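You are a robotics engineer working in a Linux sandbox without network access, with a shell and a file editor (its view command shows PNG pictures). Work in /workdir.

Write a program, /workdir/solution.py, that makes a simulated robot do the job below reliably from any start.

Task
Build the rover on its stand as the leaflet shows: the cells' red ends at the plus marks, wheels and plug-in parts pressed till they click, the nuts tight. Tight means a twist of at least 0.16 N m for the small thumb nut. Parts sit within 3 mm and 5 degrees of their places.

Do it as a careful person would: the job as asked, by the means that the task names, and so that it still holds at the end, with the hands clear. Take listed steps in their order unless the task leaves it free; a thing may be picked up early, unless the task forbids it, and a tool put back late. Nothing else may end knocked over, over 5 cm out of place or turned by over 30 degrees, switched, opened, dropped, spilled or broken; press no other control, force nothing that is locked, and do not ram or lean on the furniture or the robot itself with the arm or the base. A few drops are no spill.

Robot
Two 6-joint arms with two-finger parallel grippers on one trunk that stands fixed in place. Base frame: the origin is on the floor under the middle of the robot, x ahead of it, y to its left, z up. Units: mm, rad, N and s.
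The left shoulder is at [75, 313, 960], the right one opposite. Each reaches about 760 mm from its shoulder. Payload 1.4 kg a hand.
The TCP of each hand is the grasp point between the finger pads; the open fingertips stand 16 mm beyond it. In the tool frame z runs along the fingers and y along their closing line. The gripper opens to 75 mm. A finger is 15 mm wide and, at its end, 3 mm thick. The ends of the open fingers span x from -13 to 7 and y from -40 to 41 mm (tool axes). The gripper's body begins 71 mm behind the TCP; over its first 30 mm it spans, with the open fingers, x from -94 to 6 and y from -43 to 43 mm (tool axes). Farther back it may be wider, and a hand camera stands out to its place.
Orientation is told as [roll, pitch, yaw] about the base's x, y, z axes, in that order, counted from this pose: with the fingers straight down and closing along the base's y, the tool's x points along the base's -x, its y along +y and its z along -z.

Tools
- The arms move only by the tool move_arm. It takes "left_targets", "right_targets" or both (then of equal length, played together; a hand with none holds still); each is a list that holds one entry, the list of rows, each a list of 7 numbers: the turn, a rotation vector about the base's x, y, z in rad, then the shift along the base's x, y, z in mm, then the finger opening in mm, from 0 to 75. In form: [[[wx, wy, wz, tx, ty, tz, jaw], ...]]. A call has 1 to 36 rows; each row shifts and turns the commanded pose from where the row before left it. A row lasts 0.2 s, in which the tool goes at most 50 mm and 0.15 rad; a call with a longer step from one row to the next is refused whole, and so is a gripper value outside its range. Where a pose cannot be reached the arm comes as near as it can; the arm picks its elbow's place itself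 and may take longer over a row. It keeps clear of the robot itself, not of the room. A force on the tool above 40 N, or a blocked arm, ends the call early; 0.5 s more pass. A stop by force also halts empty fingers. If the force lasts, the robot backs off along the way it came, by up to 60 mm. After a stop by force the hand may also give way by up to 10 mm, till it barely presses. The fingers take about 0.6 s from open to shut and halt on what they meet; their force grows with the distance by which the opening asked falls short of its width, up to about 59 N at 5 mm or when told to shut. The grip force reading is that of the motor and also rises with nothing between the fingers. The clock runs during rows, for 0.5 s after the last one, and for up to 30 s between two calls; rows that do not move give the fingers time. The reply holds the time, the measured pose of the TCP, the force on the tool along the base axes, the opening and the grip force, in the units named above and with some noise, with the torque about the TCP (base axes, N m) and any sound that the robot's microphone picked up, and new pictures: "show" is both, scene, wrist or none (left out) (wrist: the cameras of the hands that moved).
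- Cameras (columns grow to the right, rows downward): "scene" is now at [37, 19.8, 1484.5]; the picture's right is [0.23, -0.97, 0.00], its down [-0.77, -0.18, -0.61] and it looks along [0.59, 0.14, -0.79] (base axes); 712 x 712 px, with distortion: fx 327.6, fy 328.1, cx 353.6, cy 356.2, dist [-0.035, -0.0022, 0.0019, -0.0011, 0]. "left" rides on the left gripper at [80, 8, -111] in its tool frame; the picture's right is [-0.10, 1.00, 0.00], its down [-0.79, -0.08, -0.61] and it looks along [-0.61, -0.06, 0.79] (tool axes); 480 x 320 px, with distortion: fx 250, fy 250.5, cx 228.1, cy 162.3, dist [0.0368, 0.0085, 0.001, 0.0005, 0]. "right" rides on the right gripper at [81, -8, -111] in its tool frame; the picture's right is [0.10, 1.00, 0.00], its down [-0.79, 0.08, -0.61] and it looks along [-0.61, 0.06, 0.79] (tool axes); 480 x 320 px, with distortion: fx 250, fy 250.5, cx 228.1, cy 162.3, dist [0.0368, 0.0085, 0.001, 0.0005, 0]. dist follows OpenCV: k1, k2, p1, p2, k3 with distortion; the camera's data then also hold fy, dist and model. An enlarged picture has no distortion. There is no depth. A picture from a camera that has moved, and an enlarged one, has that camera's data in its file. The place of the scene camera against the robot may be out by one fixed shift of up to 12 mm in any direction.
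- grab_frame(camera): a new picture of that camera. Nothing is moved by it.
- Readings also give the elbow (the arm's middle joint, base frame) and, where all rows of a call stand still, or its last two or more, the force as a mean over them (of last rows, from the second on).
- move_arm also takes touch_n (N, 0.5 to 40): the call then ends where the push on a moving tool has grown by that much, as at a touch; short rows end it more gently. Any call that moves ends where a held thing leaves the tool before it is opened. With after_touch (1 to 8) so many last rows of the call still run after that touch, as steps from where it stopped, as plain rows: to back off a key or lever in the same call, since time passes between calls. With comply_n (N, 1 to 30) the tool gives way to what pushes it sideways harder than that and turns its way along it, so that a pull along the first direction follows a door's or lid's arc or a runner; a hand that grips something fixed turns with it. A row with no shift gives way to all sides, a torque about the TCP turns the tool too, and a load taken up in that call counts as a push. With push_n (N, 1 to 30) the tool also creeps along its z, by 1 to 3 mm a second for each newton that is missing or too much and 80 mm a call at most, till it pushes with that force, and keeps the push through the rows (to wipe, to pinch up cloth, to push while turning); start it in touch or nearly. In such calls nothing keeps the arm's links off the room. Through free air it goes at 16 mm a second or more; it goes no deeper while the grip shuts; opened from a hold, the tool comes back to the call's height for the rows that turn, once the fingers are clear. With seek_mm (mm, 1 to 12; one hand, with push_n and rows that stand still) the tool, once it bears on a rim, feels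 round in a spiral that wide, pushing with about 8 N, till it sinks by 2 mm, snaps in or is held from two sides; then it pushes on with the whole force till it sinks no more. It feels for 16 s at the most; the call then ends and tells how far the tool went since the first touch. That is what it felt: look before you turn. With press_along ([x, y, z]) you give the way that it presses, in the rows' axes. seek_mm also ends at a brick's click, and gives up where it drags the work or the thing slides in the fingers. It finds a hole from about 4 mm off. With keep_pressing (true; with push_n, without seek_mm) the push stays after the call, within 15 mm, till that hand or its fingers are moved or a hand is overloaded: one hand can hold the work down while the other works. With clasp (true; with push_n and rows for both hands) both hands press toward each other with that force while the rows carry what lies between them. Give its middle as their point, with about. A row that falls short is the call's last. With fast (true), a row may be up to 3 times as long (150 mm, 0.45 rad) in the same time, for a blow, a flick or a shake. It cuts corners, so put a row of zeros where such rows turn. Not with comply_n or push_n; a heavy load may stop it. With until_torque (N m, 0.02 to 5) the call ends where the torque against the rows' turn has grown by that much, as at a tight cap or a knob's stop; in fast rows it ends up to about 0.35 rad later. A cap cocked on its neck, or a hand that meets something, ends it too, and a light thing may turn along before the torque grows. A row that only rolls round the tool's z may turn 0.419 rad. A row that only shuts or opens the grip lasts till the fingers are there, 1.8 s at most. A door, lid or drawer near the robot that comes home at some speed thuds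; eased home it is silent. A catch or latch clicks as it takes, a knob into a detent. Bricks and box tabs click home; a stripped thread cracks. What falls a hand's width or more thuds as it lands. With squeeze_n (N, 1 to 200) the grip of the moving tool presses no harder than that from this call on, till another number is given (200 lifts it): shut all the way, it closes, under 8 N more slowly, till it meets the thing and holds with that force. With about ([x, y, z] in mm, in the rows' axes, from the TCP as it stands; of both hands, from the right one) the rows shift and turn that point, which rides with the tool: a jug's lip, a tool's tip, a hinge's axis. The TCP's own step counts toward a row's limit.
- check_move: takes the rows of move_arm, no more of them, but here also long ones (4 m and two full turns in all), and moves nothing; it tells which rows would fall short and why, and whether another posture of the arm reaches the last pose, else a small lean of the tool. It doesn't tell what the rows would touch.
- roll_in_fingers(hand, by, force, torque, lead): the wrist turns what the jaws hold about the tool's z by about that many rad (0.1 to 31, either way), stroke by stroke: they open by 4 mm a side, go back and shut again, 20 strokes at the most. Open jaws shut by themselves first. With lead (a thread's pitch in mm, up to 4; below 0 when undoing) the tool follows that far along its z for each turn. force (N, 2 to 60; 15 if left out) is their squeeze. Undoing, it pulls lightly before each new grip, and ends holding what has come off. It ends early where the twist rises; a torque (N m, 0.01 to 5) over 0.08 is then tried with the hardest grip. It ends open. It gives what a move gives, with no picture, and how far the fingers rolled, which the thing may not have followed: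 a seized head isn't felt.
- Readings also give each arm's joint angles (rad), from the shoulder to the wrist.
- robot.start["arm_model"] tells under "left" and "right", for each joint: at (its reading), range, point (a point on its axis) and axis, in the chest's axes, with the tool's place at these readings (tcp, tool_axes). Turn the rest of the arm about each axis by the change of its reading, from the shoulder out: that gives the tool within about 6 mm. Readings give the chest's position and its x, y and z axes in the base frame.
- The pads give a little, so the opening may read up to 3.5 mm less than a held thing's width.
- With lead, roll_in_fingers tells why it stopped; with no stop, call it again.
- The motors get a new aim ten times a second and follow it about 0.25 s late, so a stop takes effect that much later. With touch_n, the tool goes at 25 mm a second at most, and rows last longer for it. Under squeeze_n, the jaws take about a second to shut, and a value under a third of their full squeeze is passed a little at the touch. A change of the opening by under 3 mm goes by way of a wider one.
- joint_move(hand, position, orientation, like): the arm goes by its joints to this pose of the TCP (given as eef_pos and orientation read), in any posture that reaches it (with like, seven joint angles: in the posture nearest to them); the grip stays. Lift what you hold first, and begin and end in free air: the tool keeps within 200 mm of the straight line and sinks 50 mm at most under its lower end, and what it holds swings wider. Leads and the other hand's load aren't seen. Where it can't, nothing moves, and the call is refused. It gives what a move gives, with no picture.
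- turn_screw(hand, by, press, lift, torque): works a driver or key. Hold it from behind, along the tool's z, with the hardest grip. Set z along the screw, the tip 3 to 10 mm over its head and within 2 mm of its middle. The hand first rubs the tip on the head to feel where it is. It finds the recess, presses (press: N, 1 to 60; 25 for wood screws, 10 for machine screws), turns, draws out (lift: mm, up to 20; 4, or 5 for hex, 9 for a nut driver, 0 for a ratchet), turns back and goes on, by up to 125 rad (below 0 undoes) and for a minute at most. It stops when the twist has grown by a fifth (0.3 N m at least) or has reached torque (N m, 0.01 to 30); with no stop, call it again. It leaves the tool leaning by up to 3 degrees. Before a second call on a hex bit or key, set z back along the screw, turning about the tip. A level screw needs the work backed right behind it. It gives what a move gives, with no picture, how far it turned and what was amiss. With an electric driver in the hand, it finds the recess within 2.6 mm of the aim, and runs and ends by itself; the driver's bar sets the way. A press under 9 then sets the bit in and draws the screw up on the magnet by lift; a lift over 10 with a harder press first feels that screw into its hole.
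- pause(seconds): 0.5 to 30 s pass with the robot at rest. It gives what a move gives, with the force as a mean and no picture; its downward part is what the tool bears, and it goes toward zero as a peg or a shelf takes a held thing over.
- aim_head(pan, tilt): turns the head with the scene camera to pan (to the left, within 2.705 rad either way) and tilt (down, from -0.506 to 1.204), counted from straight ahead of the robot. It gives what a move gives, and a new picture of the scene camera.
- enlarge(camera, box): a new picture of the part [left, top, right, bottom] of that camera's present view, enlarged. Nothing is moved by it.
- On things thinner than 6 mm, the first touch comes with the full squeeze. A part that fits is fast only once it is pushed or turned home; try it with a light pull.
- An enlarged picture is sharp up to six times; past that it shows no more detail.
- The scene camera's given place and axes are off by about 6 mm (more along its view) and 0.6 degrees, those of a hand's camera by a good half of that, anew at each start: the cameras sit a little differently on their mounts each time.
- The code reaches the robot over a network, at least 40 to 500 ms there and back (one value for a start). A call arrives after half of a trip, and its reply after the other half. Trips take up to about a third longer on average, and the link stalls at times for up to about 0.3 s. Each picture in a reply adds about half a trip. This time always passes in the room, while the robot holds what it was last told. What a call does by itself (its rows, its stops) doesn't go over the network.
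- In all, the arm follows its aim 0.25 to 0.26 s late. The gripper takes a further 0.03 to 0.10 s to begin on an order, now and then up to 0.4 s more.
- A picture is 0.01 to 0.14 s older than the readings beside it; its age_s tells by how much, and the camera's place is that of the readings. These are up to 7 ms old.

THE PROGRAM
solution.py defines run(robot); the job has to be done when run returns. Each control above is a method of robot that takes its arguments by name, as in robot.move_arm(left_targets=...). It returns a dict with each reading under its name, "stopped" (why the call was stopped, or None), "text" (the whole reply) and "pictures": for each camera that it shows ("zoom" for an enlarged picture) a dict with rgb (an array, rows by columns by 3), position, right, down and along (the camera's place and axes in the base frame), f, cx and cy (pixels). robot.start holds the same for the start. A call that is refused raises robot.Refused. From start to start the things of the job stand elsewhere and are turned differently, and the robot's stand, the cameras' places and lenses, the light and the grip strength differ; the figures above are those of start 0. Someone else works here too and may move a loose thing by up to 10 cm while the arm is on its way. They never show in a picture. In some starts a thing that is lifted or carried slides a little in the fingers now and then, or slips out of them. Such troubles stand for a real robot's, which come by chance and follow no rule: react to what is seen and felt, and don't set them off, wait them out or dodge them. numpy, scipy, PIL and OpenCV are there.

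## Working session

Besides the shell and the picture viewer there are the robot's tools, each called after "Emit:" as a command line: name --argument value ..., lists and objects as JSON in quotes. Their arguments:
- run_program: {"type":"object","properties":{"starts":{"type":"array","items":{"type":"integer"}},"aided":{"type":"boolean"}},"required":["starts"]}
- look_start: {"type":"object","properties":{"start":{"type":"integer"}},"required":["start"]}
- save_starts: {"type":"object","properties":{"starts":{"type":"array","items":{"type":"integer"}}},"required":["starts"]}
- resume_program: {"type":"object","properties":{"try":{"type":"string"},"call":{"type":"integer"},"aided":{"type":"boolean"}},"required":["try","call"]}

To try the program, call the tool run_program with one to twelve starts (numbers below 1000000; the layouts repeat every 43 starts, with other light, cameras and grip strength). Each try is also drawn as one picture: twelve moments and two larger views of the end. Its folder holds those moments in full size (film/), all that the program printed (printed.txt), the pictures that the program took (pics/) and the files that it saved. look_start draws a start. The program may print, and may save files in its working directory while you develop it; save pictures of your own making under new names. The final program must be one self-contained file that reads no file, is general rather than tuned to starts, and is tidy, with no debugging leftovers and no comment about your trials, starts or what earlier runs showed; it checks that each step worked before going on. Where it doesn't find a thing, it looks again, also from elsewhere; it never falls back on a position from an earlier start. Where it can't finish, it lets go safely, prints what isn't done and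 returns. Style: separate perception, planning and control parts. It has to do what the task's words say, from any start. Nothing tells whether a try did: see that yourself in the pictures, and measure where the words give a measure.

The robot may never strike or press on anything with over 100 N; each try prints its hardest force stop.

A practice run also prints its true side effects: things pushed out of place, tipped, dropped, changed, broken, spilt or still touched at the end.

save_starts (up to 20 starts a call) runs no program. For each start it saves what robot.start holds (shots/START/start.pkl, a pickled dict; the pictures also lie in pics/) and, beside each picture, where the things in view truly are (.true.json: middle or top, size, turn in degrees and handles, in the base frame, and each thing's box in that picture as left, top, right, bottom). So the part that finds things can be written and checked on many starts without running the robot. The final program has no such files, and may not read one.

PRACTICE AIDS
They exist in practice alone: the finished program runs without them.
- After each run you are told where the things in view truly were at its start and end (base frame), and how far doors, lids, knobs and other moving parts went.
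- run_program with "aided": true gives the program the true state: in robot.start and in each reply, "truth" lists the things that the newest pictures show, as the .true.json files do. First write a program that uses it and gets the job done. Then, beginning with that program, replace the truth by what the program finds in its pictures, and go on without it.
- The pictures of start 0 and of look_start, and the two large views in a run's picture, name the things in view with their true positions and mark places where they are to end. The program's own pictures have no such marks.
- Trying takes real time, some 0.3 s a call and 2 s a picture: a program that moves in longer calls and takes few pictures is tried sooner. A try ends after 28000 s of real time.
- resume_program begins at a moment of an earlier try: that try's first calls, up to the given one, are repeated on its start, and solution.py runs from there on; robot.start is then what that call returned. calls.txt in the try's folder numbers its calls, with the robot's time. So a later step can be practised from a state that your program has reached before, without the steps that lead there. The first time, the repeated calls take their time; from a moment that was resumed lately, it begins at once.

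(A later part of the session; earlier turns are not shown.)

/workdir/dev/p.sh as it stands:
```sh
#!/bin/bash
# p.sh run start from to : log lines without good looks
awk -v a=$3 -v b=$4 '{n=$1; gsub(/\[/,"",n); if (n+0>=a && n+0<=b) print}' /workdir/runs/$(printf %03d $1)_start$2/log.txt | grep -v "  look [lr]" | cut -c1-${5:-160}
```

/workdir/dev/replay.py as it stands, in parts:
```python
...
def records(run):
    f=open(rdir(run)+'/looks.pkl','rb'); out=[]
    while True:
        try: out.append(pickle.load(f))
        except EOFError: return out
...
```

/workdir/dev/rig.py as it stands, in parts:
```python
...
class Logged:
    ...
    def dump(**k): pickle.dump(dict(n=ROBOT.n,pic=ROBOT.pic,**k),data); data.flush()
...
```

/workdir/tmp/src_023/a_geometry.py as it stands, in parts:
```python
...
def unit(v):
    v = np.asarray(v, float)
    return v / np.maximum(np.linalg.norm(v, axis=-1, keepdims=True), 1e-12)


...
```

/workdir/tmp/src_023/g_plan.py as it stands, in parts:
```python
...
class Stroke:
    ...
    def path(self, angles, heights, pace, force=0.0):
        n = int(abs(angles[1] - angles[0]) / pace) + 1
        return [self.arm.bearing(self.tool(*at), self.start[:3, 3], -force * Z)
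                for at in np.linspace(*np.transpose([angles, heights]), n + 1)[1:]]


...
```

```bash
cd /workdir && awk -F'|' '{split($3,a," "); split($4,b," "); if (a[2]<2.4 || b[2]<2.4) print}' tmp/shut.txt | sort -k3,4 -s | cut -c1-140; echo; grep cell tmp/shut.txt | cut -c1-140; dev/p.sh 23 24 56 110 130
```

```text
23/45 769 control module | right cost 0.1 w44 +12 +14 (15, 0, 37, 0.32) (14, 0, 37, 0.32)  |   1.8   1.8 |   1.8   1.8 |  0 []
23/50 835 control module | right cost 2.6 w34 +12 +6 (22, 0, 74, 0.29) (22, 0, 74, 0.13)  |   1.3   1.3 |   2.4   1.3 |  0 []
23/58 777 control module | right cost 0.1 w34 +12 +14 (7, 0, 60, 0.32) (7, 0, 60, 0.25)  |   2.3   2.3 |   2.2   2.2 |  0 []
23/62 882 control module | right cost 2.5 w34 +12 +6 (22, 0, 74, 0.28) (22, 0, 74, 0.1)  |   1.3   1.3 |   2.4   1.3 |  0 []
23/97 798 control module | left cost 0.1 w44 +12 +14 (15, 0, 37, 0.32) (14, 0, 37, 0.32)  |   1.8   1.8 |   1.8   1.8 |  0 []
23/20 720 control module | right cost 0.1 w44 +12 +14 (15, 0, 37, 0.32) (14, 0, 37, 0.32)  |   1.8   1.8 |   1.8   1.8 |  0 []
23/21 795 control module | right cost 0.6 w44 +12 +14 (15, 0, 37, 0.32) (14, 0, 37, 0.27)  |   1.8   1.8 |   1.8   1.8 |  0 []
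23/23 733 control module | right cost 0.7 w34 +12 +14 (14, 0, 37, 0.31) (15, 0, 37, 0.28)  |   1.8   1.8 |   1.8   1.8 |  0 []
23/24 798 control module | right cost 1.2 w44 +12 +14 (22, 0, 29, 0.32) (22, 0, 29, 0.31)  |   1.4   1.4 |   1.4   1.4 |  0 []
23/50 196 left motor | left cost 1.9 w25 +12 +14 (37, 0, 86, 0.26) (37, 0, 86, 0.08)  |   5.5   5.5 |  -2.2  -2.2 |  1 ['The motor has not g
23/61 213 left motor | left cost 1.8 w25 +12 +14 (30, 0, 81, 0.28) (29, 0, 81, 0.08)  |   5.7   5.7 |   0.0  -1.3 |  0 []
23/62 198 left motor | left cost 1.1 w25 +12 +14 (30, 0, 81, 0.27) (29, 0, 81, 0.13)  |   8.7   8.7 |   3.0   1.7 |  0 []
23/22 254 left motor | right cost 5.2 w25 +12 +6 (10, 10, 48, 0.32) (9, 9, 50, 0.12)  |   7.8   4.9 |   5.7   1.8 |  0 []
23/25 208 left motor | left cost 1.4 w25 +12 +14 (37, 0, 86, 0.26) (37, 0, 86, 0.11)  |   5.5   5.5 |  -2.2  -2.2 |  4 ['The motor has not g
23/25 310 left motor | left cost 2.8 w25 +12 +14 (30, 0, 81, 0.28) (30, 0, 81, 0.1)  |   5.7   5.7 |   0.0  -1.3 |  4 ['The motor has not go
23/25 417 left motor | left cost 4.2 w25 +12 +14 (37, 0, 86, 0.26) (37, 0, 86, 0.1)  |   5.5   5.5 |  -2.2  -2.2 |  4 ['The motor has not go
23/25 520 left motor | left cost 5.6 w25 +12 +14 (30, 0, 81, 0.28) (30, 0, 81, 0.1)  |   5.7   5.7 |   0.0  -1.3 |  4 ['The motor has not go
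23/25 630 left motor | left cost 6.9 w25 +12 +14 (30, 0, 81, 0.28) (30, 0, 81, 0.1)  |   8.7   8.7 |   3.0   1.7 |  0 []
23/97 303 left spacer | left cost 5.9 w13 +12 +14 (37, 2, 14, 0.32) (52, 0, 74, 0.12)  |   1.6   1.6 |   2.4   2.4 |  0 []
23/24 465 rear nut | right cost 1.2 w22 +12 +14 (29, 0, 81, 0.26) (30, 0, 81, 0.14)  |   2.7   2.7 |   2.7   1.7 |  0 []
23/50 253 right motor | right cost 3.5 w25 +12 +14 (22, 0, 74, 0.29) (22, 0, 74, 0.14)  |   3.0   3.0 |   2.3   0.4 |  0 []
23/61 244 right motor | right cost 3.4 w25 +12 +14 (22, 0, 74, 0.29) (22, 0, 74, 0.13)  |   4.8   2.9 |   2.3   0.4 |  0 []
23/62 235 right motor | right cost 2.4 w25 +12 +14 (22, 0, 74, 0.28) (22, 0, 74, 0.16)  |   4.9   2.9 |   2.3   0.4 |  1 ['right motor: the 
23/62 249 right motor | right cost 4.2 w25 +12 +14 (22, 0, 74, 0.28) (22, 0, 74, 0.17)  |   5.1   3.2 |   2.3   0.4 |  1 ['right motor: the 
23/62 289 right motor | right cost 1.7 w25 +12 +14 (30, 0, 81, 0.26) (30, 0, 81, 0.19)  |   8.7   8.7 |   3.0   1.7 |  0 []
23/25 659 right motor | right cost 0.6 w25 +12 +14 (14, 0, 67, 0.25) (14, 0, 67, 0.16)  |   6.3   4.7 |   4.6   2.1 |  0 []
23/25 885 right spacer | left cost 17.4 w13 +8 +12 (30, -4, 22, 0.11) (30, 2, 22, 0.26)  |   1.7   1.7 |   1.9   1.9 | rest 0 []
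23/25 914 right spacer | left cost 5.9 w13 +12 +6 (37, 2, 15, 0.23) (52, 0, 74, 0.11)  |   1.6   1.6 |   7.6   7.6 |  0 []

23/45 28 rear cell | left cost 2.2 w18 +12 +6 (22, 0, 30, 0.29) (24, 9, 30, 0.32)  |   4.4   4.4 |   2.6   2.5 |  0 []
23/45 58 front cell | left cost 0.9 w18 +12 +8 (14, 0, 37, 0.31) (17, 9, 37, 0.32)  |   4.9   4.9 |   3.0   2.9 |  0 []
23/50 28 rear cell | left cost 2.2 w18 +12 +6 (22, 0, 30, 0.28) (24, 9, 30, 0.3)  |   4.4   4.4 |   2.6   2.5 |  0 []
23/50 58 front cell | left cost 0.9 w18 +12 +8 (14, 0, 37, 0.31) (17, 9, 37, 0.32)  |   4.9   4.9 |   3.0   2.9 |  1 ['The cell has not gone
23/58 28 rear cell | right cost 1.8 w18 +12 +8 (18, -10, 37, 0.19) (14, 0, 37, 0.31)  |   3.0   3.0 |   4.8   4.8 |  0 []
23/58 56 front cell | right cost 0.6 w18 +12 +14 (15, 0, 37, 0.2) (14, 0, 37, 0.31)  |   2.9   2.9 |   2.9   2.9 |  0 []
23/61 40 rear cell | left cost 2.2 w18 +12 +6 (22, 0, 30, 0.29) (24, 9, 30, 0.3)  |   4.4   4.4 |   2.6   2.5 |  1 ['The cell has not gone i
23/61 82 front cell | left cost 0.9 w18 +12 +8 (14, 0, 37, 0.31) (17, 9, 37, 0.32)  |   4.9   4.9 |   3.0   2.9 |  1 ['The cell has not gone
23/62 40 rear cell | left cost 2.2 w18 +12 +6 (22, 0, 30, 0.28) (24, 9, 30, 0.31)  |   4.4   4.4 |   2.6   2.5 |  0 []
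23/62 72 front cell | left cost 1.0 w18 +12 +8 (14, 0, 37, 0.3) (17, 9, 37, 0.32)  |   4.9   4.9 |   3.0   2.9 |  0 []
23/97 28 rear cell | left cost 0.1 w18 +12 +8 (7, 0, 45, 0.29) (7, 0, 44, 0.32)  |   3.4   3.4 |   3.3   3.3 |  0 []
23/97 57 front cell | left cost 0.5 w18 +12 +14 (7, 0, 44, 0.24) (7, 0, 44, 0.32)  |   3.4   3.4 |   3.3   3.3 |  0 []
23/20 30 rear cell | left cost 0.1 w18 +12 +8 (7, 0, 44, 0.32) (7, 0, 44, 0.32)  |   3.4   3.4 |   3.3   3.3 |  0 []
23/20 60 front cell | left cost 0.2 w18 +12 +14 (0, 0, 52, 0.32) (0, 0, 52, 0.32)  |   4.0   4.0 |   3.9   3.9 |  0 []
23/21 30 rear cell | left cost 0.8 w18 +12 +14 (7, 0, 45, 0.32) (12, 9, 44, 0.28)  |   5.4   5.4 |   3.5   3.4 |  0 []
23/21 60 front cell | left cost 0.1 w18 +12 +14 (14, 0, 37, 0.31) (14, 0, 37, 0.31)  |   3.0   3.0 |   2.9   2.9 |  1 ['front cell: the cell
23/21 87 front cell | left cost 0.8 w18 +12 +14 (14, -2, 38, 0.31) (14, 0, 37, 0.31)  |   2.4   2.4 |   2.9   2.9 |  1 ['The cell has not go
23/22 28 rear cell | right cost 3.6 w18 +8 +14 (24, -10, 30, 0.16) (22, 0, 29, 0.29)  |   2.6   2.6 |   4.3   4.3 |  0 []
23/22 56 front cell | right cost 1.7 w18 +12 +14 (22, 0, 29, 0.19) (22, 0, 29, 0.29)  |   2.6   2.6 |   2.5   2.5 |  0 []
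23/23 28 rear cell | left cost 0.3 w18 +8 +8 (7, 0, 44, 0.32) (7, 0, 44, 0.32)  |   3.4   3.4 |   3.3   3.3 |  0 []
23/23 56 front cell | left cost 0.4 w18 +12 +14 (0, 0, 52, 0.32) (0, 0, 52, 0.32)  |   4.0   4.0 |   3.9   3.9 |  0 []
23/24 28 rear cell | left cost 0.8 w18 +12 +14 (7, 0, 45, 0.32) (12, 9, 44, 0.32)  |   5.4   5.4 |   3.5   3.4 |  0 []
23/24 56 front cell | left cost 0.1 w18 +12 +14 (14, 0, 37, 0.31) (14, 0, 37, 0.31)  |   3.0   3.0 |   2.9   2.9 |  2 ['The cell has not gon
23/25 28 rear cell | left cost 2.6 w18 +12 +6 (22, 0, 30, 0.29) (24, 9, 30, 0.23)  |   4.4   4.4 |   2.6   2.5 |  1 ['The cell has not gone 
23/25 77 front cell | left cost 0.9 w18 +12 +8 (14, 0, 37, 0.31) (17, 9, 37, 0.28)  |   4.9   4.9 |   3.0   2.9 |  1 ['The cell has not gone
56 left <-1.2 0.0 0.1 | -0.1 -0.4 0.2> 0.80 189
56 === rear cell OK t 64 cpu 7 real 105
56 carry front cell left cost 0.1 w18 +12 +14 (14, 0, 37, 0.31) (14, 0, 37, 0.31) from [323. 246. 768.]
61 locate cell <-0.5 -0.0 -0.2 | -0.2 -0.1 -0.5> True [0.71] 260
64 locate cell <-0.0 -0.0 0.1 | -0.1 -0.1 -0.8> True [0.73] 262
66 down <-0.0 0.3 -0.1 | -0.8 0.2 0.6>
67 shut 16.60 18 <0.2 -0.1 -0.1 | -0.4 0.3 0.4> <0.2 -0.4 -0.0 | 0.4 0.1 -0.2>
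69 grasped <-0.1 -0.0 -0.1 | 0.4 -0.7 -1.2> 0.66 230
70 lifted -1.04
73 hold <0.0 0.0 0.1 | -0.0 -0.0 0.0> 0.68 235
76 hold <-0.0 -0.3 -0.2 | -0.1 0.1 -0.2> 0.69 239
78 ready <-0.1 0.0 -0.0 | -0.3 -0.3 0.9>
79 probe 1.65 <0.1 -0.0 -0.1 | -0.6 0.4 12.0> 13.70
80 felt <0.1 -0.0 0.0 | 0.8 1.3 13.1>
80 !! The cell has not gone in.
85 hold <0.1 0.4 0.2 | 0.1 -0.0 0.1> 0.64 238
88 hold <-0.0 -0.2 -0.1 | -0.0 0.0 -0.2> 0.68 238
88 ready <-0.3 -0.1 0.1 | 0.4 -0.1 1.4>
89 probe 1.65 <0.0 -0.1 -0.1 | -0.6 0.0 12.2> 13.70
90 felt <0.1 0.1 -0.1 | -0.1 1.0 12.5>
90 !! The cell has not gone in.
95 hold <0.0 0.4 0.1 | 0.1 -0.1 0.2> 0.65 239
98 hold <-0.0 -0.1 -0.0 | 0.0 0.0 -0.1> 0.63 236
102 ready <0.1 -0.0 0.0 | -0.7 0.3 -1.0>
103 probe 1.65 <-0.2 0.1 -0.3 | -0.6 -0.5 8.3> 13.70
   [104 move_arm ] heard: snap
104 pushed 16 <-0.3 -0.1 -0.0 | 0.2 -1.0 -0.5>
108 left <-1.1 0.0 -0.1 | -0.2 -0.4 0.1> 0.79 194
108 === front cell OK t 127 cpu 12 real 215
108 carry line sensor left cost 2.2 w14 +12 +14 (22, 0, 30, 0.18) (22, 0, 29, 0.3) from [628. 241. 749.]
```

```bash
cd /workdir && cat src/e_arm.py
```

```text
from d_bench import *


# ======================================================================
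# The arms: kinematics, and what the hand cameras teach about their errors
# ======================================================================

class Linkage:
    """The six joints of one arm, as its motors reckon them."""

    SHOULDER, UPPER_ARM, FOREARM, WRIST, TOOL = 20.0, 264.0, (-60.0, 0, 245.0), 74.0, (44.0, 0, 166.3)

    def __init__(self, start, name):
        model = start["arm_model"][name]
        self.sign = 1 if name == "right" else -1
        self.ranges = np.array([r for r in model["range"] if r[1] > r[0]])
        self.base = np.array(start["chest position"]) + [*model["point"][0][:2], 0]

    def chain(self, q):
        """The tool's pose, and a point on each joint's axis with that axis."""
        place, R, points, axes = self.base, np.eye(3), [], []
        for angle, axis, link in zip(q, (self.sign * Z, Y, Y, Y, self.sign * X, Y),
                                     (self.SHOULDER * X, self.UPPER_ARM * Z, self.FOREARM, self.WRIST * Z, 0 * Z, 0 * Z)):
            points.append(place)
            axes.append(R @ axis)
            R = R @ (rot_x if axis[0] else rot_y if axis[1] else rot_z)(angle * axis.sum())
            place = place + R @ link
        R = R @ rot_x(-self.sign * np.pi / 2)
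        return pose(place + R @ self.TOOL, R), np.array(points), np.array(axes)

    def tool(self, q):
        return self.chain(q)[0]

    def joints(self, T):
        """The joint angles for one pose or an array of them; a pose out of reach gives a straight elbow."""
        s, R = self.sign, T[..., :3, :3]
        x, y, z = np.moveaxis(T[..., :3, 3] - R @ self.TOOL - self.base, -1, 0)
        swing = np.arctan2(y, x)
        M = R @ rot_x(s * np.pi / 2)
        c, n = np.cos(swing)[..., None], np.sin(swing)[..., None]
        outward, sideways = c * M[..., 0, :] + n * M[..., 1, :], c * M[..., 1, :] - n * M[..., 0, :]
        slope = np.arctan2(s * outward[..., 1], s * M[..., 2, 1]) % (2 * np.pi)
        out, up = np.hypot(x, y) - self.SHOULDER - self.WRIST * np.sin(slope), z - self.WRIST * np.cos(slope)
        a, b = self.UPPER_ARM, length(self.FOREARM)
        bend = np.arccos(np.clip((out ** 2 + up ** 2 - a * a - b * b) / (2 * a * b), -1, 1))
        lift = np.arctan2(out, up) - np.arctan2(b * np.sin(bend), a + b * np.cos(bend))
        elbow = bend + self.straight_elbow()
        return np.stack([s * swing, lift, elbow, slope - lift - elbow, np.arccos(np.clip(sideways[..., 1], -1, 1)),
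                         np.arctan2(s * sideways[..., 0], -s * sideways[..., 2])], axis=-1)

    def straight_elbow(self):
        return np.arctan2(-self.FOREARM[0], self.FOREARM[2])


class Calibration:
    """A Kalman filter for where the tool truly is on the bench, given the motors' angles.

    Its state: joint offsets, the joints' sag per N m, the base's turn and shift, and a local turn and
    shift of the tool, which fades as the tool moves on.
    """

    OFFSET, SAG, BASE, LOCAL = (slice(k, k + 6) for k in (0, 6, 12, 18))
    DEVIATION = np.r_[np.radians([0.8, 0.8, 0.8, 2.5, 2.5, 2.8, 0.2, 0.2, 0.2, 1, 1, 1, 0.7, 0.7, 0.7]), 10, 10, 12,
                      np.radians([0.25] * 3), [1.2] * 3]
    MASSES = np.array([0, 0.8, 0.6, 0.4, 0.4, 1.0])

    def __init__(self, linkage):
        self.linkage, self.last = linkage, None
        self.state, self.doubt = np.zeros(24), np.diag(self.DEVIATION ** 2)

    def loads(self, q):
        """The torque of the arm's weight about each joint."""
        T, points, axes = self.linkage.chain(q)
        middles = (points + np.vstack([points[1:], T[:3, 3]])) / 2
        return np.array([np.cross(self.MASSES[j:] @ (middles[j:] - points[j]), -9.81e-3 * Z) @ axes[j] for j in range(6)])

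    def bent(self, q):
        return self.state[self.OFFSET] + self.state[self.SAG] * self.loads(q)

    def base(self):
        return nudged(pose(self.linkage.base), self.state[self.BASE]) @ pose(-self.linkage.base)

    def tool(self, q):
        return nudged(self.base() @ self.linkage.tool(q + self.bent(q)), self.state[self.LOCAL])

    def joints(self, T):
        """The motor angles that bring the tool to one pose, or to each of an array of poses."""
        T = np.array(T)
        T[..., :3, :3] = turn(-self.state[self.LOCAL][:3]) @ T[..., :3, :3]
        T[..., :3, 3] -= self.state[self.LOCAL][3:]
        q = self.linkage.joints(inverse(self.base()) @ T)
        if q.ndim == 1:
            return q - self.bent(q - self.bent(q))
        return q - self.bent(np.array([0, 0.6, 1.2, 1.1, 1.57, 0]))

    def arrive(self, q):
        """Let the local error fade by the way that the tool has come."""
        T = self.linkage.tool(q)
        if self.last is not None:
            step = difference(T, self.last)
            fade = np.ones(24)
            fade[self.LOCAL] = np.exp(-(length(step[3:]) + 200 * length(step[:3]) + 8) / 200)
            self.state = self.state * fade
            self.doubt = self.doubt * np.outer(fade, fade) + np.diag((1 - fade ** 2) * self.DEVIATION ** 2)
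        self.last = T

    def loosen(self, times):
        """Allow for a local error some times larger than is usual."""
        self.doubt = self.doubt + np.diag(np.r_[np.zeros(18), times * self.DEVIATION[self.LOCAL]] ** 2)

    def effects(self, q, place):
        """How each number of the state turns and shifts a frame that the tool carries at a place."""
        T, points, axes = self.linkage.chain(q + self.bent(q))
        base = self.base()
        points, axes = apply(base, points), axes @ base[:3, :3].T
        joints = np.c_[axes, np.cross(axes, place - points)].T
        rigid = [np.block([[np.eye(3), np.zeros((3, 3))], [np.cross(np.eye(3), place - about).T, np.eye(3)]])
                 for about in (points[0], apply(base, T[:3, 3]))]
        return np.hstack([joints, joints * self.loads(q), *rigid])

    def spread(self, q, place):
        effects = self.effects(q, place)
        return effects @ self.doubt @ effects.T

    def learn(self, q, mount, seen, doubt):
        """Take in where a fit, begun from this filter's own guess, has found the camera."""
        before, prior = self.state.copy(), self.doubt
        for _ in range(3):
            camera = self.tool(q) @ mount
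            effects = self.effects(q, camera[:3, 3])
            expected = effects @ prior @ effects.T
            gain = prior @ effects.T @ np.linalg.inv(expected)
            self.state = before + gain @ (difference(seen, camera) + effects @ (self.state - before))
        gained = np.linalg.inv(doubt) - np.linalg.inv(expected) + np.diag([1e2] * 3 + [1e-3] * 3)
        noise = 3 * np.linalg.inv(gained) + spread(0.1, 0.3)
        self.doubt = prior - prior @ effects.T @ np.linalg.inv(expected + noise) @ effects @ prior


# ======================================================================
# Control: moving an arm against the friction in its joints
# ======================================================================

class Slip(Exception):
    """A part has slipped in the fingers or out of them."""


class Arm:
    """One arm with its gripper. Poses are true poses of the tool on the bench.

    load is the part that it holds, and hold that part's pose in the tool frame. Friction lets each joint trail
    its aim by up to a play; aim is reckoned from the rows sent and drawn toward what the readings tell.
    shunned lists tool poses that have not worked, each with a cost.
    """

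    PLAY = np.array([2.6, 7.5, 3.0, 3.2, 3.4, 2.7]) / 1000
    STIFFNESS = np.array([80, 80, 80, 10, 10, 10]) * 1000.0
    LONGEST_CALL = 36

    def __init__(self, robot, name):
        self.robot, self.name = robot, name
        self.linkage = Linkage(robot.start, name)
        self.calibration = Calibration(self.linkage)
        self.load = self.hold = self.held_width = self.halt = None
        self.jaw, self.sounds, self.shunned = WIDEST_JAW, [], []
        self.read(robot.start)
        self.aim = self.target = self.q
        self.unsure = 3.0
        self.mount = inverse(self.linkage.tool(self.q)) @ View(robot.start["pictures"][name]).reported

    def read(self, reply):
        self.sounds += re.findall(r"\w+", " ".join(re.findall(r"heard:(.*)", reply["text"])))
        if self.name + "_eef_pos" in reply:
            axes = Rotation.from_euler("xyz", reply[self.name + "_orientation"]).as_matrix() @ np.diag([-1.0, 1, -1])
            self.q = self.linkage.joints(pose(reply[self.name + "_eef_pos"], axes))
            self.width = reply[self.name + "_gripper_width"]

    @property
    def pose(self):
        return self.calibration.tool(self.q)

    def stops(self):
        """The least and the greatest motor angles; a joint's offset brings one of its stops nearer."""
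        offsets = self.calibration.state[Calibration.OFFSET]
        return self.linkage.ranges[:, 0] - np.minimum(offsets, 0), self.linkage.ranges[:, 1] - np.maximum(offsets, 0)

    def within_reach(self, q):
        low, high = self.stops()
        low[2] = self.linkage.straight_elbow() + 0.14
        return np.clip(q, low + 0.012, high - 0.012)

    def margin(self, q):
        """How far, in rad, a posture keeps from the joints' stops and, in like measure, from singular postures."""
        low, high = self.stops()
        spare = (Linkage.UPPER_ARM + length(Linkage.FOREARM)) * (1 - np.cos((q[..., 2] - self.linkage.straight_elbow()) / 2))
        return np.min([np.minimum(q - low, high - q).min(axis=-1), spare / 130, (np.sin(q[..., 4]) - 0.35) / 2], axis=0)

    def levers(self, q, point, way):
        """The torque in each joint, in N mm, for each newton that the hand exerts at a point."""
        return way @ self.calibration.effects(q, point)[3:, :6]

    def bearing(self, tool, point, force):
        """The aim with which the arm, if it is held up at a tool pose, exerts a force at a point and nothing else."""
        q = self.calibration.joints(tool)
        return q + self.levers(q, point, force) / self.STIFFNESS

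    def softness(self, point, way):
        """By how many millimetres the hand gives at a point for each newton."""
        return np.sum(self.levers(self.q, point, way) ** 2 / self.STIFFNESS)

    def send(self, rows, **options):
        """Play some rows; tell whether they ran to their end, and else note why not in halt."""
        for k in range(0, len(rows), self.LONGEST_CALL):
            call = [[float(v) for v in (*row, self.jaw)] for row in rows[k:k + self.LONGEST_CALL]]
            reply = self.robot.move_arm(**{self.name + "_targets": [call]}, show="none", **options)
            self.read(reply)
            self.halt = reply["stopped"] or ("the pose is out of reach" if "out of reach" in reply["text"] else None)
            if self.halt:
                self.aim, self.unsure = self.q, 3.0
            if self.load is not None and self.width < self.held_width - 5:
                self.aim, self.unsure = self.q, 3.0
                raise Slip(f"the {self.load.kind.name} has slipped")
            if self.halt:
                return False
        return True

    def follow(self, path, pause=0, rest=0, free=True, **options):
        """Lead the joints through a path, each one's aim ahead of it by its play, with still rows before and after."""
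        path, rows = np.array([self.q, *map(self.within_reach, path)]), []
        leads = self.PLAY * np.tanh((path - path[np.maximum(np.arange(len(path)) - 4, 0)]) / 0.002)
        last, self.target = self.linkage.tool(self.aim), path[-1]
        for q in (path + leads)[1:]:
            aim = self.linkage.tool(q)
            step = difference(aim, last)
            n = int(max(length(step[:3]) / 0.147, length(step[3:]) / 48)) + 1
            rows += [step / n] * n
            last, self.aim = aim, q
        if not self.send([np.zeros(6)] * pause + rows + [np.zeros(6)] * rest, **options):
            return False
        self.unsure += 0.1 + 4 * length(self.q - path[0])
        if free:
            self.take_stock()
        return True

    def take_stock(self):
        """In free air, the way by which the arm has missed its target tells how its aim lies."""
        self.aim = self.aim + (self.q - self.target) * self.unsure / (1 + self.unsure)
        self.unsure /= 1 + self.unsure

    def move(self, path, **options):
        """Follow a path that has to run to its end."""
        if not self.follow(path, **options):
            raise Trouble(f"the {self.name} arm was stopped: {self.halt}")

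    def line(self, goal, pace, start=None):
        """Joint angles along the straight way to a pose, pace mm apart."""
        start = self.pose if start is None else start
        step = difference(goal, start)
        n = int(max(length(step[3:]), 150 * length(step[:3])) / pace) + 1
        return [self.calibration.joints(nudged(start, step * k / n)) for k in range(1, n + 1)]

    def sweep(self, goal, start=None):
        """Joint angles evenly spaced from one posture to another."""
        start = self.q if start is None else start
        n = int(np.max(np.abs(goal - start) * [13, 13, 9, 7, 7, 7])) + 1
        return list(np.linspace(start, goal, n + 1)[1:])

    def go(self, goal, pace, **options):
        self.move(self.line(goal, pace), **options)

    def settle(self, goal, way, within, tries=4):
        """Bring the tool near a pose in free air; a miss along one way counts for less."""
        for _ in range(tries):
            miss = difference(goal, self.pose)
            if length(miss[3:] - 0.6 * way * (way @ miss[3:])) < within and length(miss[:3]) < 0.012:
                return
            self.go(goal, 5)

    def grip(self, opening, squeeze=200, rest=0):
        self.jaw = float(np.clip(opening, 0, WIDEST_JAW))
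        self.send([np.zeros(6)] * (1 + rest), squeeze_n=squeeze)

    def can_reach(self, tools):
        """Ask the robot whether its own body lets the tool pass through some poses."""
        postures = [self.q] + [self.within_reach(self.calibration.joints(T)) for T in tools]
        path = [self.linkage.tool(q) for q in [*np.linspace(*postures[:2], 10), *postures[2:]]]
        rows = [[float(v) for v in (*difference(b, a), self.jaw)] for a, b in zip(path, path[1:])]
        text = self.robot.check_move(**{self.name + "_targets": [rows]})["text"]
        short = re.search(r"fall short: rows? ([\d, ]+)", text)
        return short is None or max(map(int, re.findall(r"\d+", short.group(1)))) < 9
```

```bash
cd /workdir && dev/p.sh 23 21 60 135 130; dev/p.sh 23 97 268 285 200; dev/p.sh 23 97 676 800 150
```

```text
60 left <-1.2 0.0 0.1 | -0.2 -0.4 0.2> 0.82 188
60 === rear cell OK t 75 cpu 7 real 117
60 carry front cell left cost 0.1 w18 +12 +14 (14, 0, 37, 0.31) (14, 0, 37, 0.31) from [320. 268. 767.]
65 locate cell <-0.8 0.0 -0.2 | -0.3 0.1 -0.4> True [0.77] 251
68 locate cell <-0.2 0.0 -0.1 | -0.1 -0.2 -0.7> True [0.81] 260
70 down <-0.1 0.1 -0.1 | -0.4 0.2 -1.2>
71 shut 16.80 18 <-0.1 0.2 0.1 | -0.8 0.0 -1.3> <0.1 0.1 0.2 | -0.4 -0.2 -0.1>
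73 grasped <-0.4 0.0 0.2 | 0.1 -0.2 -0.3> 0.76 226
74 lifted 0.17
   [75 move_arm ] stopped in row 3 (left hand): the held thing left the tool
75 !! front cell: the cell has slipped
87 found cell [306.0 268.5 766.6] 0.99 True 1.37
87 carry front cell left cost 0.8 w18 +12 +14 (14, -2, 38, 0.31) (14, 0, 37, 0.31) from [306. 268. 767.]
92 locate cell <-1.7 -0.9 -0.7 | -0.2 -0.3 -0.0> True [0.73 0.75 0.66] 256
95 locate cell <-0.0 -0.0 0.2 | -0.1 -0.1 -0.4> True [0.75] 263
96 down <0.0 0.2 -0.1 | -0.8 1.3 0.2>
98 shut 16.80 18 <-0.1 -0.2 0.1 | -0.0 0.1 0.2> <-0.1 -0.1 0.3 | -0.1 0.2 -0.1>
100 grasped <-0.1 -0.1 -0.8 | 0.3 -0.1 -0.3> 0.79 235
101 lifted -0.76
104 hold <-0.0 0.1 -0.0 | 0.0 -0.1 0.0> 0.73 230
107 hold <-0.0 -0.3 -0.1 | -0.0 0.1 -0.2> 0.75 239
111 ready <-0.1 0.2 0.3 | 0.4 0.8 -0.0>
112 probe 1.63 <0.2 -0.1 -0.0 | -0.2 0.5 11.2> 13.70
113 felt <0.0 0.1 0.1 | 0.8 1.1 11.7>
115 !! The cell has not gone in.
120 hold <-0.1 0.5 -0.2 | 0.1 -0.1 0.1> 0.74 232
123 hold <-0.0 -0.1 -0.1 | -0.0 0.0 -0.1> 0.76 232
125 ready <-0.1 0.0 -0.4 | -0.2 -0.4 -1.3>
126 probe 1.62 <0.1 0.2 -0.0 | -0.7 -0.5 7.5> 13.70
   [127 move_arm ] heard: snap
127 pushed 16 <-0.3 0.1 -0.0 | -0.7 -2.2 -0.1>
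131 left <-1.0 0.0 0.0 | -0.2 -0.4 0.2> 0.74 199
131 === front cell OK t 152 cpu 14 real 250
131 carry line sensor left cost 0.0 w14 +12 +14 (0, 0, 52, 0.32) (0, 0, 52, 0.32) from [378. 141. 758.]
270   look FAILED r <2.8 -3.8 0.2 | 3.1 3.6 16.5> 0.50 1701
273 left <1.1 -0.0 -0.6 | -0.9 1.2 -0.6> 0.69 266
273 === right wheel OK t 333 cpu 30 real 534
273 carry rear spacer left cost 0.0 w13 +12 +14 (0, 0, 51, 0.32) (0, 0, 52, 0.24) from [489. 299. 765.]
   [274 move_arm ] stopped in row 18 (right hand): the arm was blocked
274 !! rear spacer: the right arm was stopped: stopped in row 18 (right hand): the arm was blocked; the commanded pose is now the measured one
274 carry rear spacer left cost 0.0 w13 +12 +14 (6, 0, 45, 0.31) (7, 0, 44, 0.32) from [415. 334. 765.]
280 locate spacer <1.0 -0.4 0.0 | 0.2 -0.3 -0.1> True [0.95 0.93] 194
283 locate spacer <0.3 0.1 0.0 | 0.2 0.2 -0.2> True [0.92] 227
284 down <-0.2 -0.2 -0.1 | 0.4 -1.1 -0.4>
285 shut 11.90 12.60 <0.2 -0.0 -0.2 | -0.2 -0.6 -1.0> <0.4 0.2 -0.1 | -0.6 0.5 -0.5>
676 left <-0.5 0.7 0.0 | -0.5 -0.6 0.1> 0.84 92
676 === beacon OK t 1186 cpu 69 real 2291
676 carry distance sensor left cost 1.9 w44 +5 +14 (22, 0, 30, 0.28) (22, 0, 29, 0.32) from [472. -57. 751.]
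682 locate distance sensor <-0.1 -0.5 0.1 | 0.8 0.3 -0.3> True [0.91] 573
685 locate distance sensor <-0.1 0.2 -0.3 | -0.5 -0.2 -0.0> True [0.91] 603
687 down <-1.3 -1.1 0.2 | 5.5 -4.9 5.4>
687 !! distance sensor: the fingers do not get round the distance sensor
688 carry distance sensor left cost 3.2 w14 +12 +14 (22, 0, 29, 0.29) (22, 0, 29, 0.29) from [473. -57. 751.]
693 locate distance sensor <-0.0 0.4 2.6 | 1.4 -0.5 0.0> True [0.24] 150
693 !! distance sensor: the distance sensor is not where it was
702 found distance sensor [473.9 -62.2 768.3] 1.00 True 1.06
702 carry distance sensor right cost 2.7 w44 +12 +14 (22, 0, 29, 0.32) (22, 0, 29, 0.23) from [474. -62. 751.]
707 locate distance sensor <0.9 0.3 -12.7 | 0.8 -0.8 -0.2> True [0.38 0.43] 583
707 !! distance sensor: the distance sensor is not where it was
717 doubted distance sensor [473.9 -61.3 768.3] 1.00 True 1.04
719 doubted distance sensor [471.6 -62.4 768.3] 1.00 True 1.03
721 doubted distance sensor [474.4 -63.1 768.8] 0.99 False 1.00
740 locate distance sensor <2.4 -4.1 15.1 | 0.0 0.1 0.8> False [0.41 0.74 0.60 0.57 0.71] 178
740 carry distance sensor right cost 3.1 w44 +12 +14 (26, 1, 25, 0.32) (22, 0, 29, 0.26) from [474. -61. 752.]
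745 locate distance sensor <11.5 6.2 -9.0 | 0.9 6.6 -0.4> False [0.49 0.48 0.62] 518
748 locate distance sensor <11.5 -2.4 10.3 | -3.4 3.6 4.6> False [0.88] 641
748 !! distance sensor: the distance sensor has been moved
749 carry distance sensor right cost 4.8 w44 +12 +14 (36, 25, 21, 0.29) (22, 0, 29, 0.26) from [471. -51. 756.]
754 locate distance sensor <0.2 -0.3 -0.0 | 0.2 -0.0 0.2> False [0.91] 573
757 locate distance sensor <-0.1 0.2 -0.2 | -0.4 -0.3 0.1> False [0.91] 610
758 down <0.2 -0.1 0.2 | -1.8 0.8 0.7>
760 shut 43.10 43.60 <0.1 0.2 -0.1 | -0.3 -0.0 -0.2> <0.0 0.2 -0.2 | 0.3 0.5 0.2>
762 grasped <0.2 0.6 0.2 | -0.2 0.1 -0.0> 0.85 608
763 lifted 0.26
766 hold <0.0 -0.3 -0.1 | 0.0 -0.0 -0.2> 0.79 633
769 hold <0.1 0.1 -0.0 | 0.1 -0.1 -0.0> 0.85 633
773 ready <0.0 -0.2 0.0 | 0.8 0.5 1.3>
774 probe 1.38 <0.1 -0.1 -0.0 | 0.7 0.1 7.0> 7.20
775 felt <-0.1 -0.2 0.0 | 0.5 0.1 7.0>
776 pushed 16 <0.2 -0.5 0.0 | 2.2 -0.4 6.6>
777 felt <0.3 -0.6 -0.1 | 0.9 0.2 6.5>
778 pushed 20 <0.5 -0.8 -0.0 | 1.6 0.9 7.3>
779 felt <0.2 -0.2 -0.0 | 0.7 -0.5 6.9>
780 pushed 24 <0.2 -0.7 -0.2 | 1.7 -0.2 6.9>
781 felt <0.2 -0.2 0.0 | 0.6 -0.1 7.0>
782 pushed 27 <0.4 -1.0 -0.1 | 2.8 -0.8 6.8>
782 !! The distance sensor has not gone in.
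787 hold <-0.1 -0.1 0.0 | -0.0 0.0 -0.1> 0.80 633
790 hold <0.1 0.2 0.0 | 0.0 -0.0 0.1> 0.85 632
792 ready <0.1 0.1 -0.1 | 0.0 -0.0 0.3>
793 probe 1.38 <-0.1 0.4 0.1 | -0.8 0.1 1.0> 7.20
   [794 move_arm ] heard: snap
794 pushed 16 <-0.0 0.2 -0.0 | -0.1 0.3 -0.8>
798 left <-0.2 -0.2 -0.0 | -0.3 0.3 0.6> 0.90 575
798 === distance sensor OK t 1398 cpu 107 real 2646
798 carry control module left cost 0.1 w44 +12 +14 (15, 0, 37, 0.32) (14, 0, 37, 0.32) from [415. -58. 751.]
```

```bash
cd /workdir && cat > tmp/t_probe.py <<'EOF'
import re,glob,sys,collections,numpy as np
rows=collections.defaultdict(list)
for f in sorted(sum((glob.glob(f'runs/{int(r):03d}_start*/log.txt') for r in sys.argv[1:]),[])):
    kind=None; seq=None
    for l in open(f):
        m=re.match(r'\d+ carry (.*?) (left|right) cost.*\((\d+), (-?\d+), (-?\d+), [\d.-]+\) from',l)
        if m: kind=re.sub(r'^(rear|front|left|right) ','',m.group(1)); view=int(m.group(5))
        m=re.match(r'\d+ (probe|felt|pushed|seen|regrip).*?\| (\S+) (\S+) ([\d.-]+)>',l)
        if m:
            if m.group(1)=='probe': seq=[f[5:8]+'/'+f.split('start')[1].split('/')[0]+':'+l.split()[0],f'v{view}']; rows[kind].append(seq)
            seq.append(m.group(1)[:2].replace('pr','L').replace('fe','F').replace('pu','P').replace('se','S')+m.group(4))
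        if 'heard: snap' in l and seq: seq.append('*')
        if 'not gone in' in l: seq.append('MISS')
for k,v in rows.items():
    if k in('nut',): continue
    direct=[s for s in v if not any(x[0]=='F' for x in s[2:]) and 'MISS' not in s]
    z=[float(s[2][1:]) for s in direct]
    print(f'== {k}: {len(v)} tries, direct {len(direct)} (lean z {min(z):.1f}..{np.median(z):.1f}..{max(z):.1f}), miss {sum("MISS" in s for s in v)}')
    if k in ('beacon','distance sensor','control module','line sensor','caster','cell'):
        for s in v:
            if s not in direct: print('   ',' '.join(s))
EOF
python3 tmp/t_probe.py 22 23
```

```text
== cell: 61 tries, direct 33 (lean z 5.4..7.0..8.5), miss 13
    022/15:87 v37 L11.7 F6.5 * P-1.2 *
    022/18:54 v29 L11.2 F11.6 MISS
    022/18:69 v29 L9.6 F6.6 * P-0.9
    022/18:100 v37 L11.9 F7.1 * P1.3
    022/19:54 v30 L10.5 F7.3 * P0.1
    022/2:49 v30 L10.7 F11.8 MISS
    022/43:53 v57 L9.5 F9.0 * P-0.7
    022/43:83 v37 L9.6 F4.4 * P-2.8
    022/47:54 v30 L10.3 F11.1 MISS
    022/47:69 v30 L11.4 F7.1 * P-0.7
    022/54:102 v44 L9.7 F7.5 * P0.1
    022/7:51 v30 L11.7 F12.1 MISS
    022/7:65 v30 L11.8 F8.1 * P-0.8
    022/7:95 v37 L11.8 F12.0 MISS
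    022/8:54 v29 L9.7 F6.7 * P-1.2
    023/21:112 v37 L11.2 F11.7 MISS
    023/24:79 v37 L12.0 F13.1 MISS
    023/24:89 v37 L12.2 F12.5 MISS
    023/25:58 v30 L12.8 F12.4 MISS
    023/25:71 v30 L11.8 F6.6 * P-0.1
    023/25:103 v37 L12.3 F12.9 MISS
    023/25:117 v37 L10.7 F7.8 * P-0.4
    023/50:52 v30 L10.7 F6.1 * P0.0
    023/50:80 v37 L10.6 F11.2 MISS
    023/61:64 v30 L12.5 F12.6 MISS
    023/61:76 v30 L11.1 F7.6 * P0.1
    023/61:103 v37 L10.7 F11.4 MISS
    023/62:66 v30 L11.5 F6.6 * P0.4
== line sensor: 30 tries, direct 17 (lean z 0.8..2.3..4.4), miss 6
    022/17:150 v37 L10.1 F10.5 MISS
    022/17:164 v37 L10.2 F10.9 MISS
    022/17:174 v37 L9.9 F10.1 MISS
    022/17:185 v37 L10.5 F10.4 MISS
    022/17:271 v37 L8.5 F8.6 MISS
    022/17:285 v37 L8.7 F9.1 MISS
    022/17:299 v37 L7.6 F2.2 * P0.9
    022/19:114 v44 L8.5 F1.9 * P1.0
    022/43:114 v45 L8.5 * F1.3 P0.5
    023/20:113 v52 L8.3 F3.3 * P1.4
    023/23:110 v52 L7.6 F2.0 * P1.0
    023/45:113 v37 L8.2 * F1.5 P1.7
    023/50:123 v45 L8.3 F2.7 P3.0 re2.8 * P1.6
== caster: 27 tries, direct 18 (lean z 6.4..8.3..10.1), miss 3
    022/15:158 v15 L10.6 F9.5 P9.3 F8.8 P9.7 F8.9 P8.3 F8.2 P8.0 MISS
    022/15:179 v15 L11.0 F9.7 P-0.5 re3.3 * P-1.4
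    022/18:217 v37 L9.1 P7.8 F3.2 * P-1.7
    022/2:151 v15 L10.1 F8.0 * P1.1
    022/43:148 v37 L8.0 P5.9 F0.6 P-0.8 re4.5 * P-1.6
    022/47:170 v7 L11.0 F11.2 MISS
    023/24:188 v22 L10.6 F10.7 MISS
    023/61:181 v37 L9.6 P7.7 F2.8 * P-1.3
    023/62:161 v45 L9.2 P9.5 F0.5 P1.0 * re1.9 P0.9
== motor: 78 tries, direct 32 (lean z 0.8..4.7..6.0), miss 30
== wheel: 49 tries, direct 36 (lean z -1.8..0.0..2.1), miss 1
== spacer: 79 tries, direct 53 (lean z 30.2..32.7..34.9), miss 9
== deck: 23 tries, direct 22 (lean z 3.0..4.6..7.1), miss 0
== beacon: 27 tries, direct 11 (lean z 0.8..1.2..2.1), miss 5
    022/15:792 v86 L4.3 F1.8 P0.9 re3.5 * P0.4
    022/16:682 v59 L5.3 F1.6 * P2.0
    022/18:1046 v14 L5.7 F5.3 * P-0.5
    022/47:905 v67 L4.6 F4.3 * P3.5
    022/7:772 v22 L6.5 * F1.5 P1.4
    022/8:869 v74 L4.4 F5.6 P7.8 F4.9 P10.2 F4.9 P9.4 F5.5 P15.2 MISS
    023/22:857 v86 L7.5 F7.3 P9.3 F7.5 P10.1 F7.8 P8.3 F7.3 P4.9 MISS
    023/22:877 v86 L4.2 F4.3 P3.4 re5.6
    023/23:697 v67 L2.5 * F1.2 P1.0 *
    023/25:1299 v86 L6.3 * F2.0 P2.0
    023/45:734 v67 L6.9 F2.2 * P2.5
    023/50:783 v22 L8.0 F8.1 P8.0 F8.1 P8.8 F8.0 P8.6 F8.0 P8.0 MISS *
    023/58:743 v86 L6.4 F2.1 * P1.4
    023/61:809 v14 L7.1 F7.3 P8.1 F7.2 P7.3 F7.2 P7.3 F7.0 P8.7 MISS
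    023/61:833 v14 L10.8 F10.8 P11.1 F10.7 P11.5 F10.9 P10.7 F11.5 P11.5 MISS
    023/61:880 v81 L5.7 * F0.1 P-0.3
== distance sensor: 23 tries, direct 8 (lean z 1.0..1.4..2.1), miss 2
    022/16:709 v44 L5.3 * F0.2 P1.4
    022/17:974 v52 L5.5 * F0.6 P0.8
    022/18:1075 v29 L5.7 F1.9 * P0.8
    022/2:750 v44 L6.0 F6.1 P6.8 F6.3 P6.8 F6.1 P7.1 F6.3 P7.0 MISS
    022/8:917 v37 L5.5 F1.3 * P1.0
    023/20:714 v52 L6.6 F1.6 * P1.3
    023/21:789 v44 L4.9 * F-0.0 P0.3
    023/24:792 v37 L5.0 F0.9 * P0.3
    023/25:1331 v37 L6.3 * F0.6 P1.7
    023/45:763 v44 L5.1 * F0.7 P1.1
    023/50:829 v81 L5.3 F1.2 * P0.7
    023/58:771 v37 L5.7 * F1.1 P0.9
    023/61:909 v29 L5.9 F5.8 * P1.0
    023/62:876 v30 L3.6 F2.1 * P2.0
    023/97:774 v29 L7.0 F7.0 P6.6 F6.5 P7.3 F6.9 P6.9 F7.0 P6.8 MISSTraceback (most recent call last):
  File "/workdir/tmp/t_probe.py", line 18, in <module>
    print(f'== {k}: {len(v)} tries, direct {len(direct)} (lean z {min(z):.1f}..{np.median(z):.1f}..{max(z):.1f}), miss {sum("MISS" in s for s in v)}')
                                                                  ~~~^^^
ValueError: min() iterable argument is empty
```

```bash
cd /workdir && cat > tmp/t_bias.py <<'EOF'
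import sys,re; sys.path[:0]=['/workdir/dev','/workdir/src']
from replay import *
import collections
out=[]
for f in sorted(sum((glob.glob(f'runs/{int(r):03d}_start*/log.txt') for r in sys.argv[1:]),[])):
    run=f'{int(f[5:8])}/'+f.split('start')[1].split('/')[0]; looks=[r for r in records(run) if r['what']=='look']
    for l in open(f):
        m=re.match(r'\d+ carry (.*?) (left|right) cost',l)
        if m: name=m.group(1); arm=m.group(2)
        m=re.match(r'(\d+) (probe|felt|pushed|seen).*?\| (\S+) (\S+) ([\d.-]+)>',l)
        if m:
            n=int(m.group(1)); r=max((r for r in looks if r['n']<=n),key=lambda r:r['n']); seat=SEATS[name]
            los=unit((r['bench']['chassis']@seat.pose)[:3,3]-r['camera'][:3,3])
            out.append((run,n,name,seat.kind.name,arm,m.group(2),np.array([float(m.group(k)) for k in(3,4,5)]),los))
pickle.dump(out,open('tmp/bias.pkl','wb'))
EOF
python3 tmp/t_bias.py 21 22 23; cat > tmp/p_bias.py <<'EOF'
import pickle,numpy as np,cv2
out=pickle.load(open('tmp/bias.pkl','rb'))
IN={'cell':9.3,'line sensor':5,'caster':9.5,'beacon':3,'distance sensor':3,'control module':3,'motor':6.5,'deck':7.2}
im=np.full((2*400,4*400,3),255,np.uint8)
for i,(k,z) in enumerate(IN.items()):
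    o=np.array([i%4*400+200,i//4*400+200]); cv2.putText(im,k,tuple(o-[190,180]),0,.6,(0,0,0))
    for r in (1,2,3): cv2.circle(im,tuple(o),60*r,(200,200,200))
    for run,n,name,kind,arm,what,d,los in out:
        if kind!=k or what not in('probe','felt'): continue
        u=los[:2]/np.linalg.norm(los[:2]); p=np.array([d[:2]@u,d[0]*u[1]-d[1]*u[0]])
        flat=-los[2]<0.68
        c=(0,160,0) if d[2]<z else (0,0,255)
        q=tuple(np.int32(o+60*p).tolist())
        if what=='probe': cv2.circle(im,q,5,c,-1 if flat else 1)
        else: cv2.drawMarker(im,q,c,cv2.MARKER_TILTED_CROSS,8,2 if flat else 1)
cv2.imwrite('tmp/ov.png',im)
EOF
python3 tmp/p_bias.py
```

```text
(no output)
```

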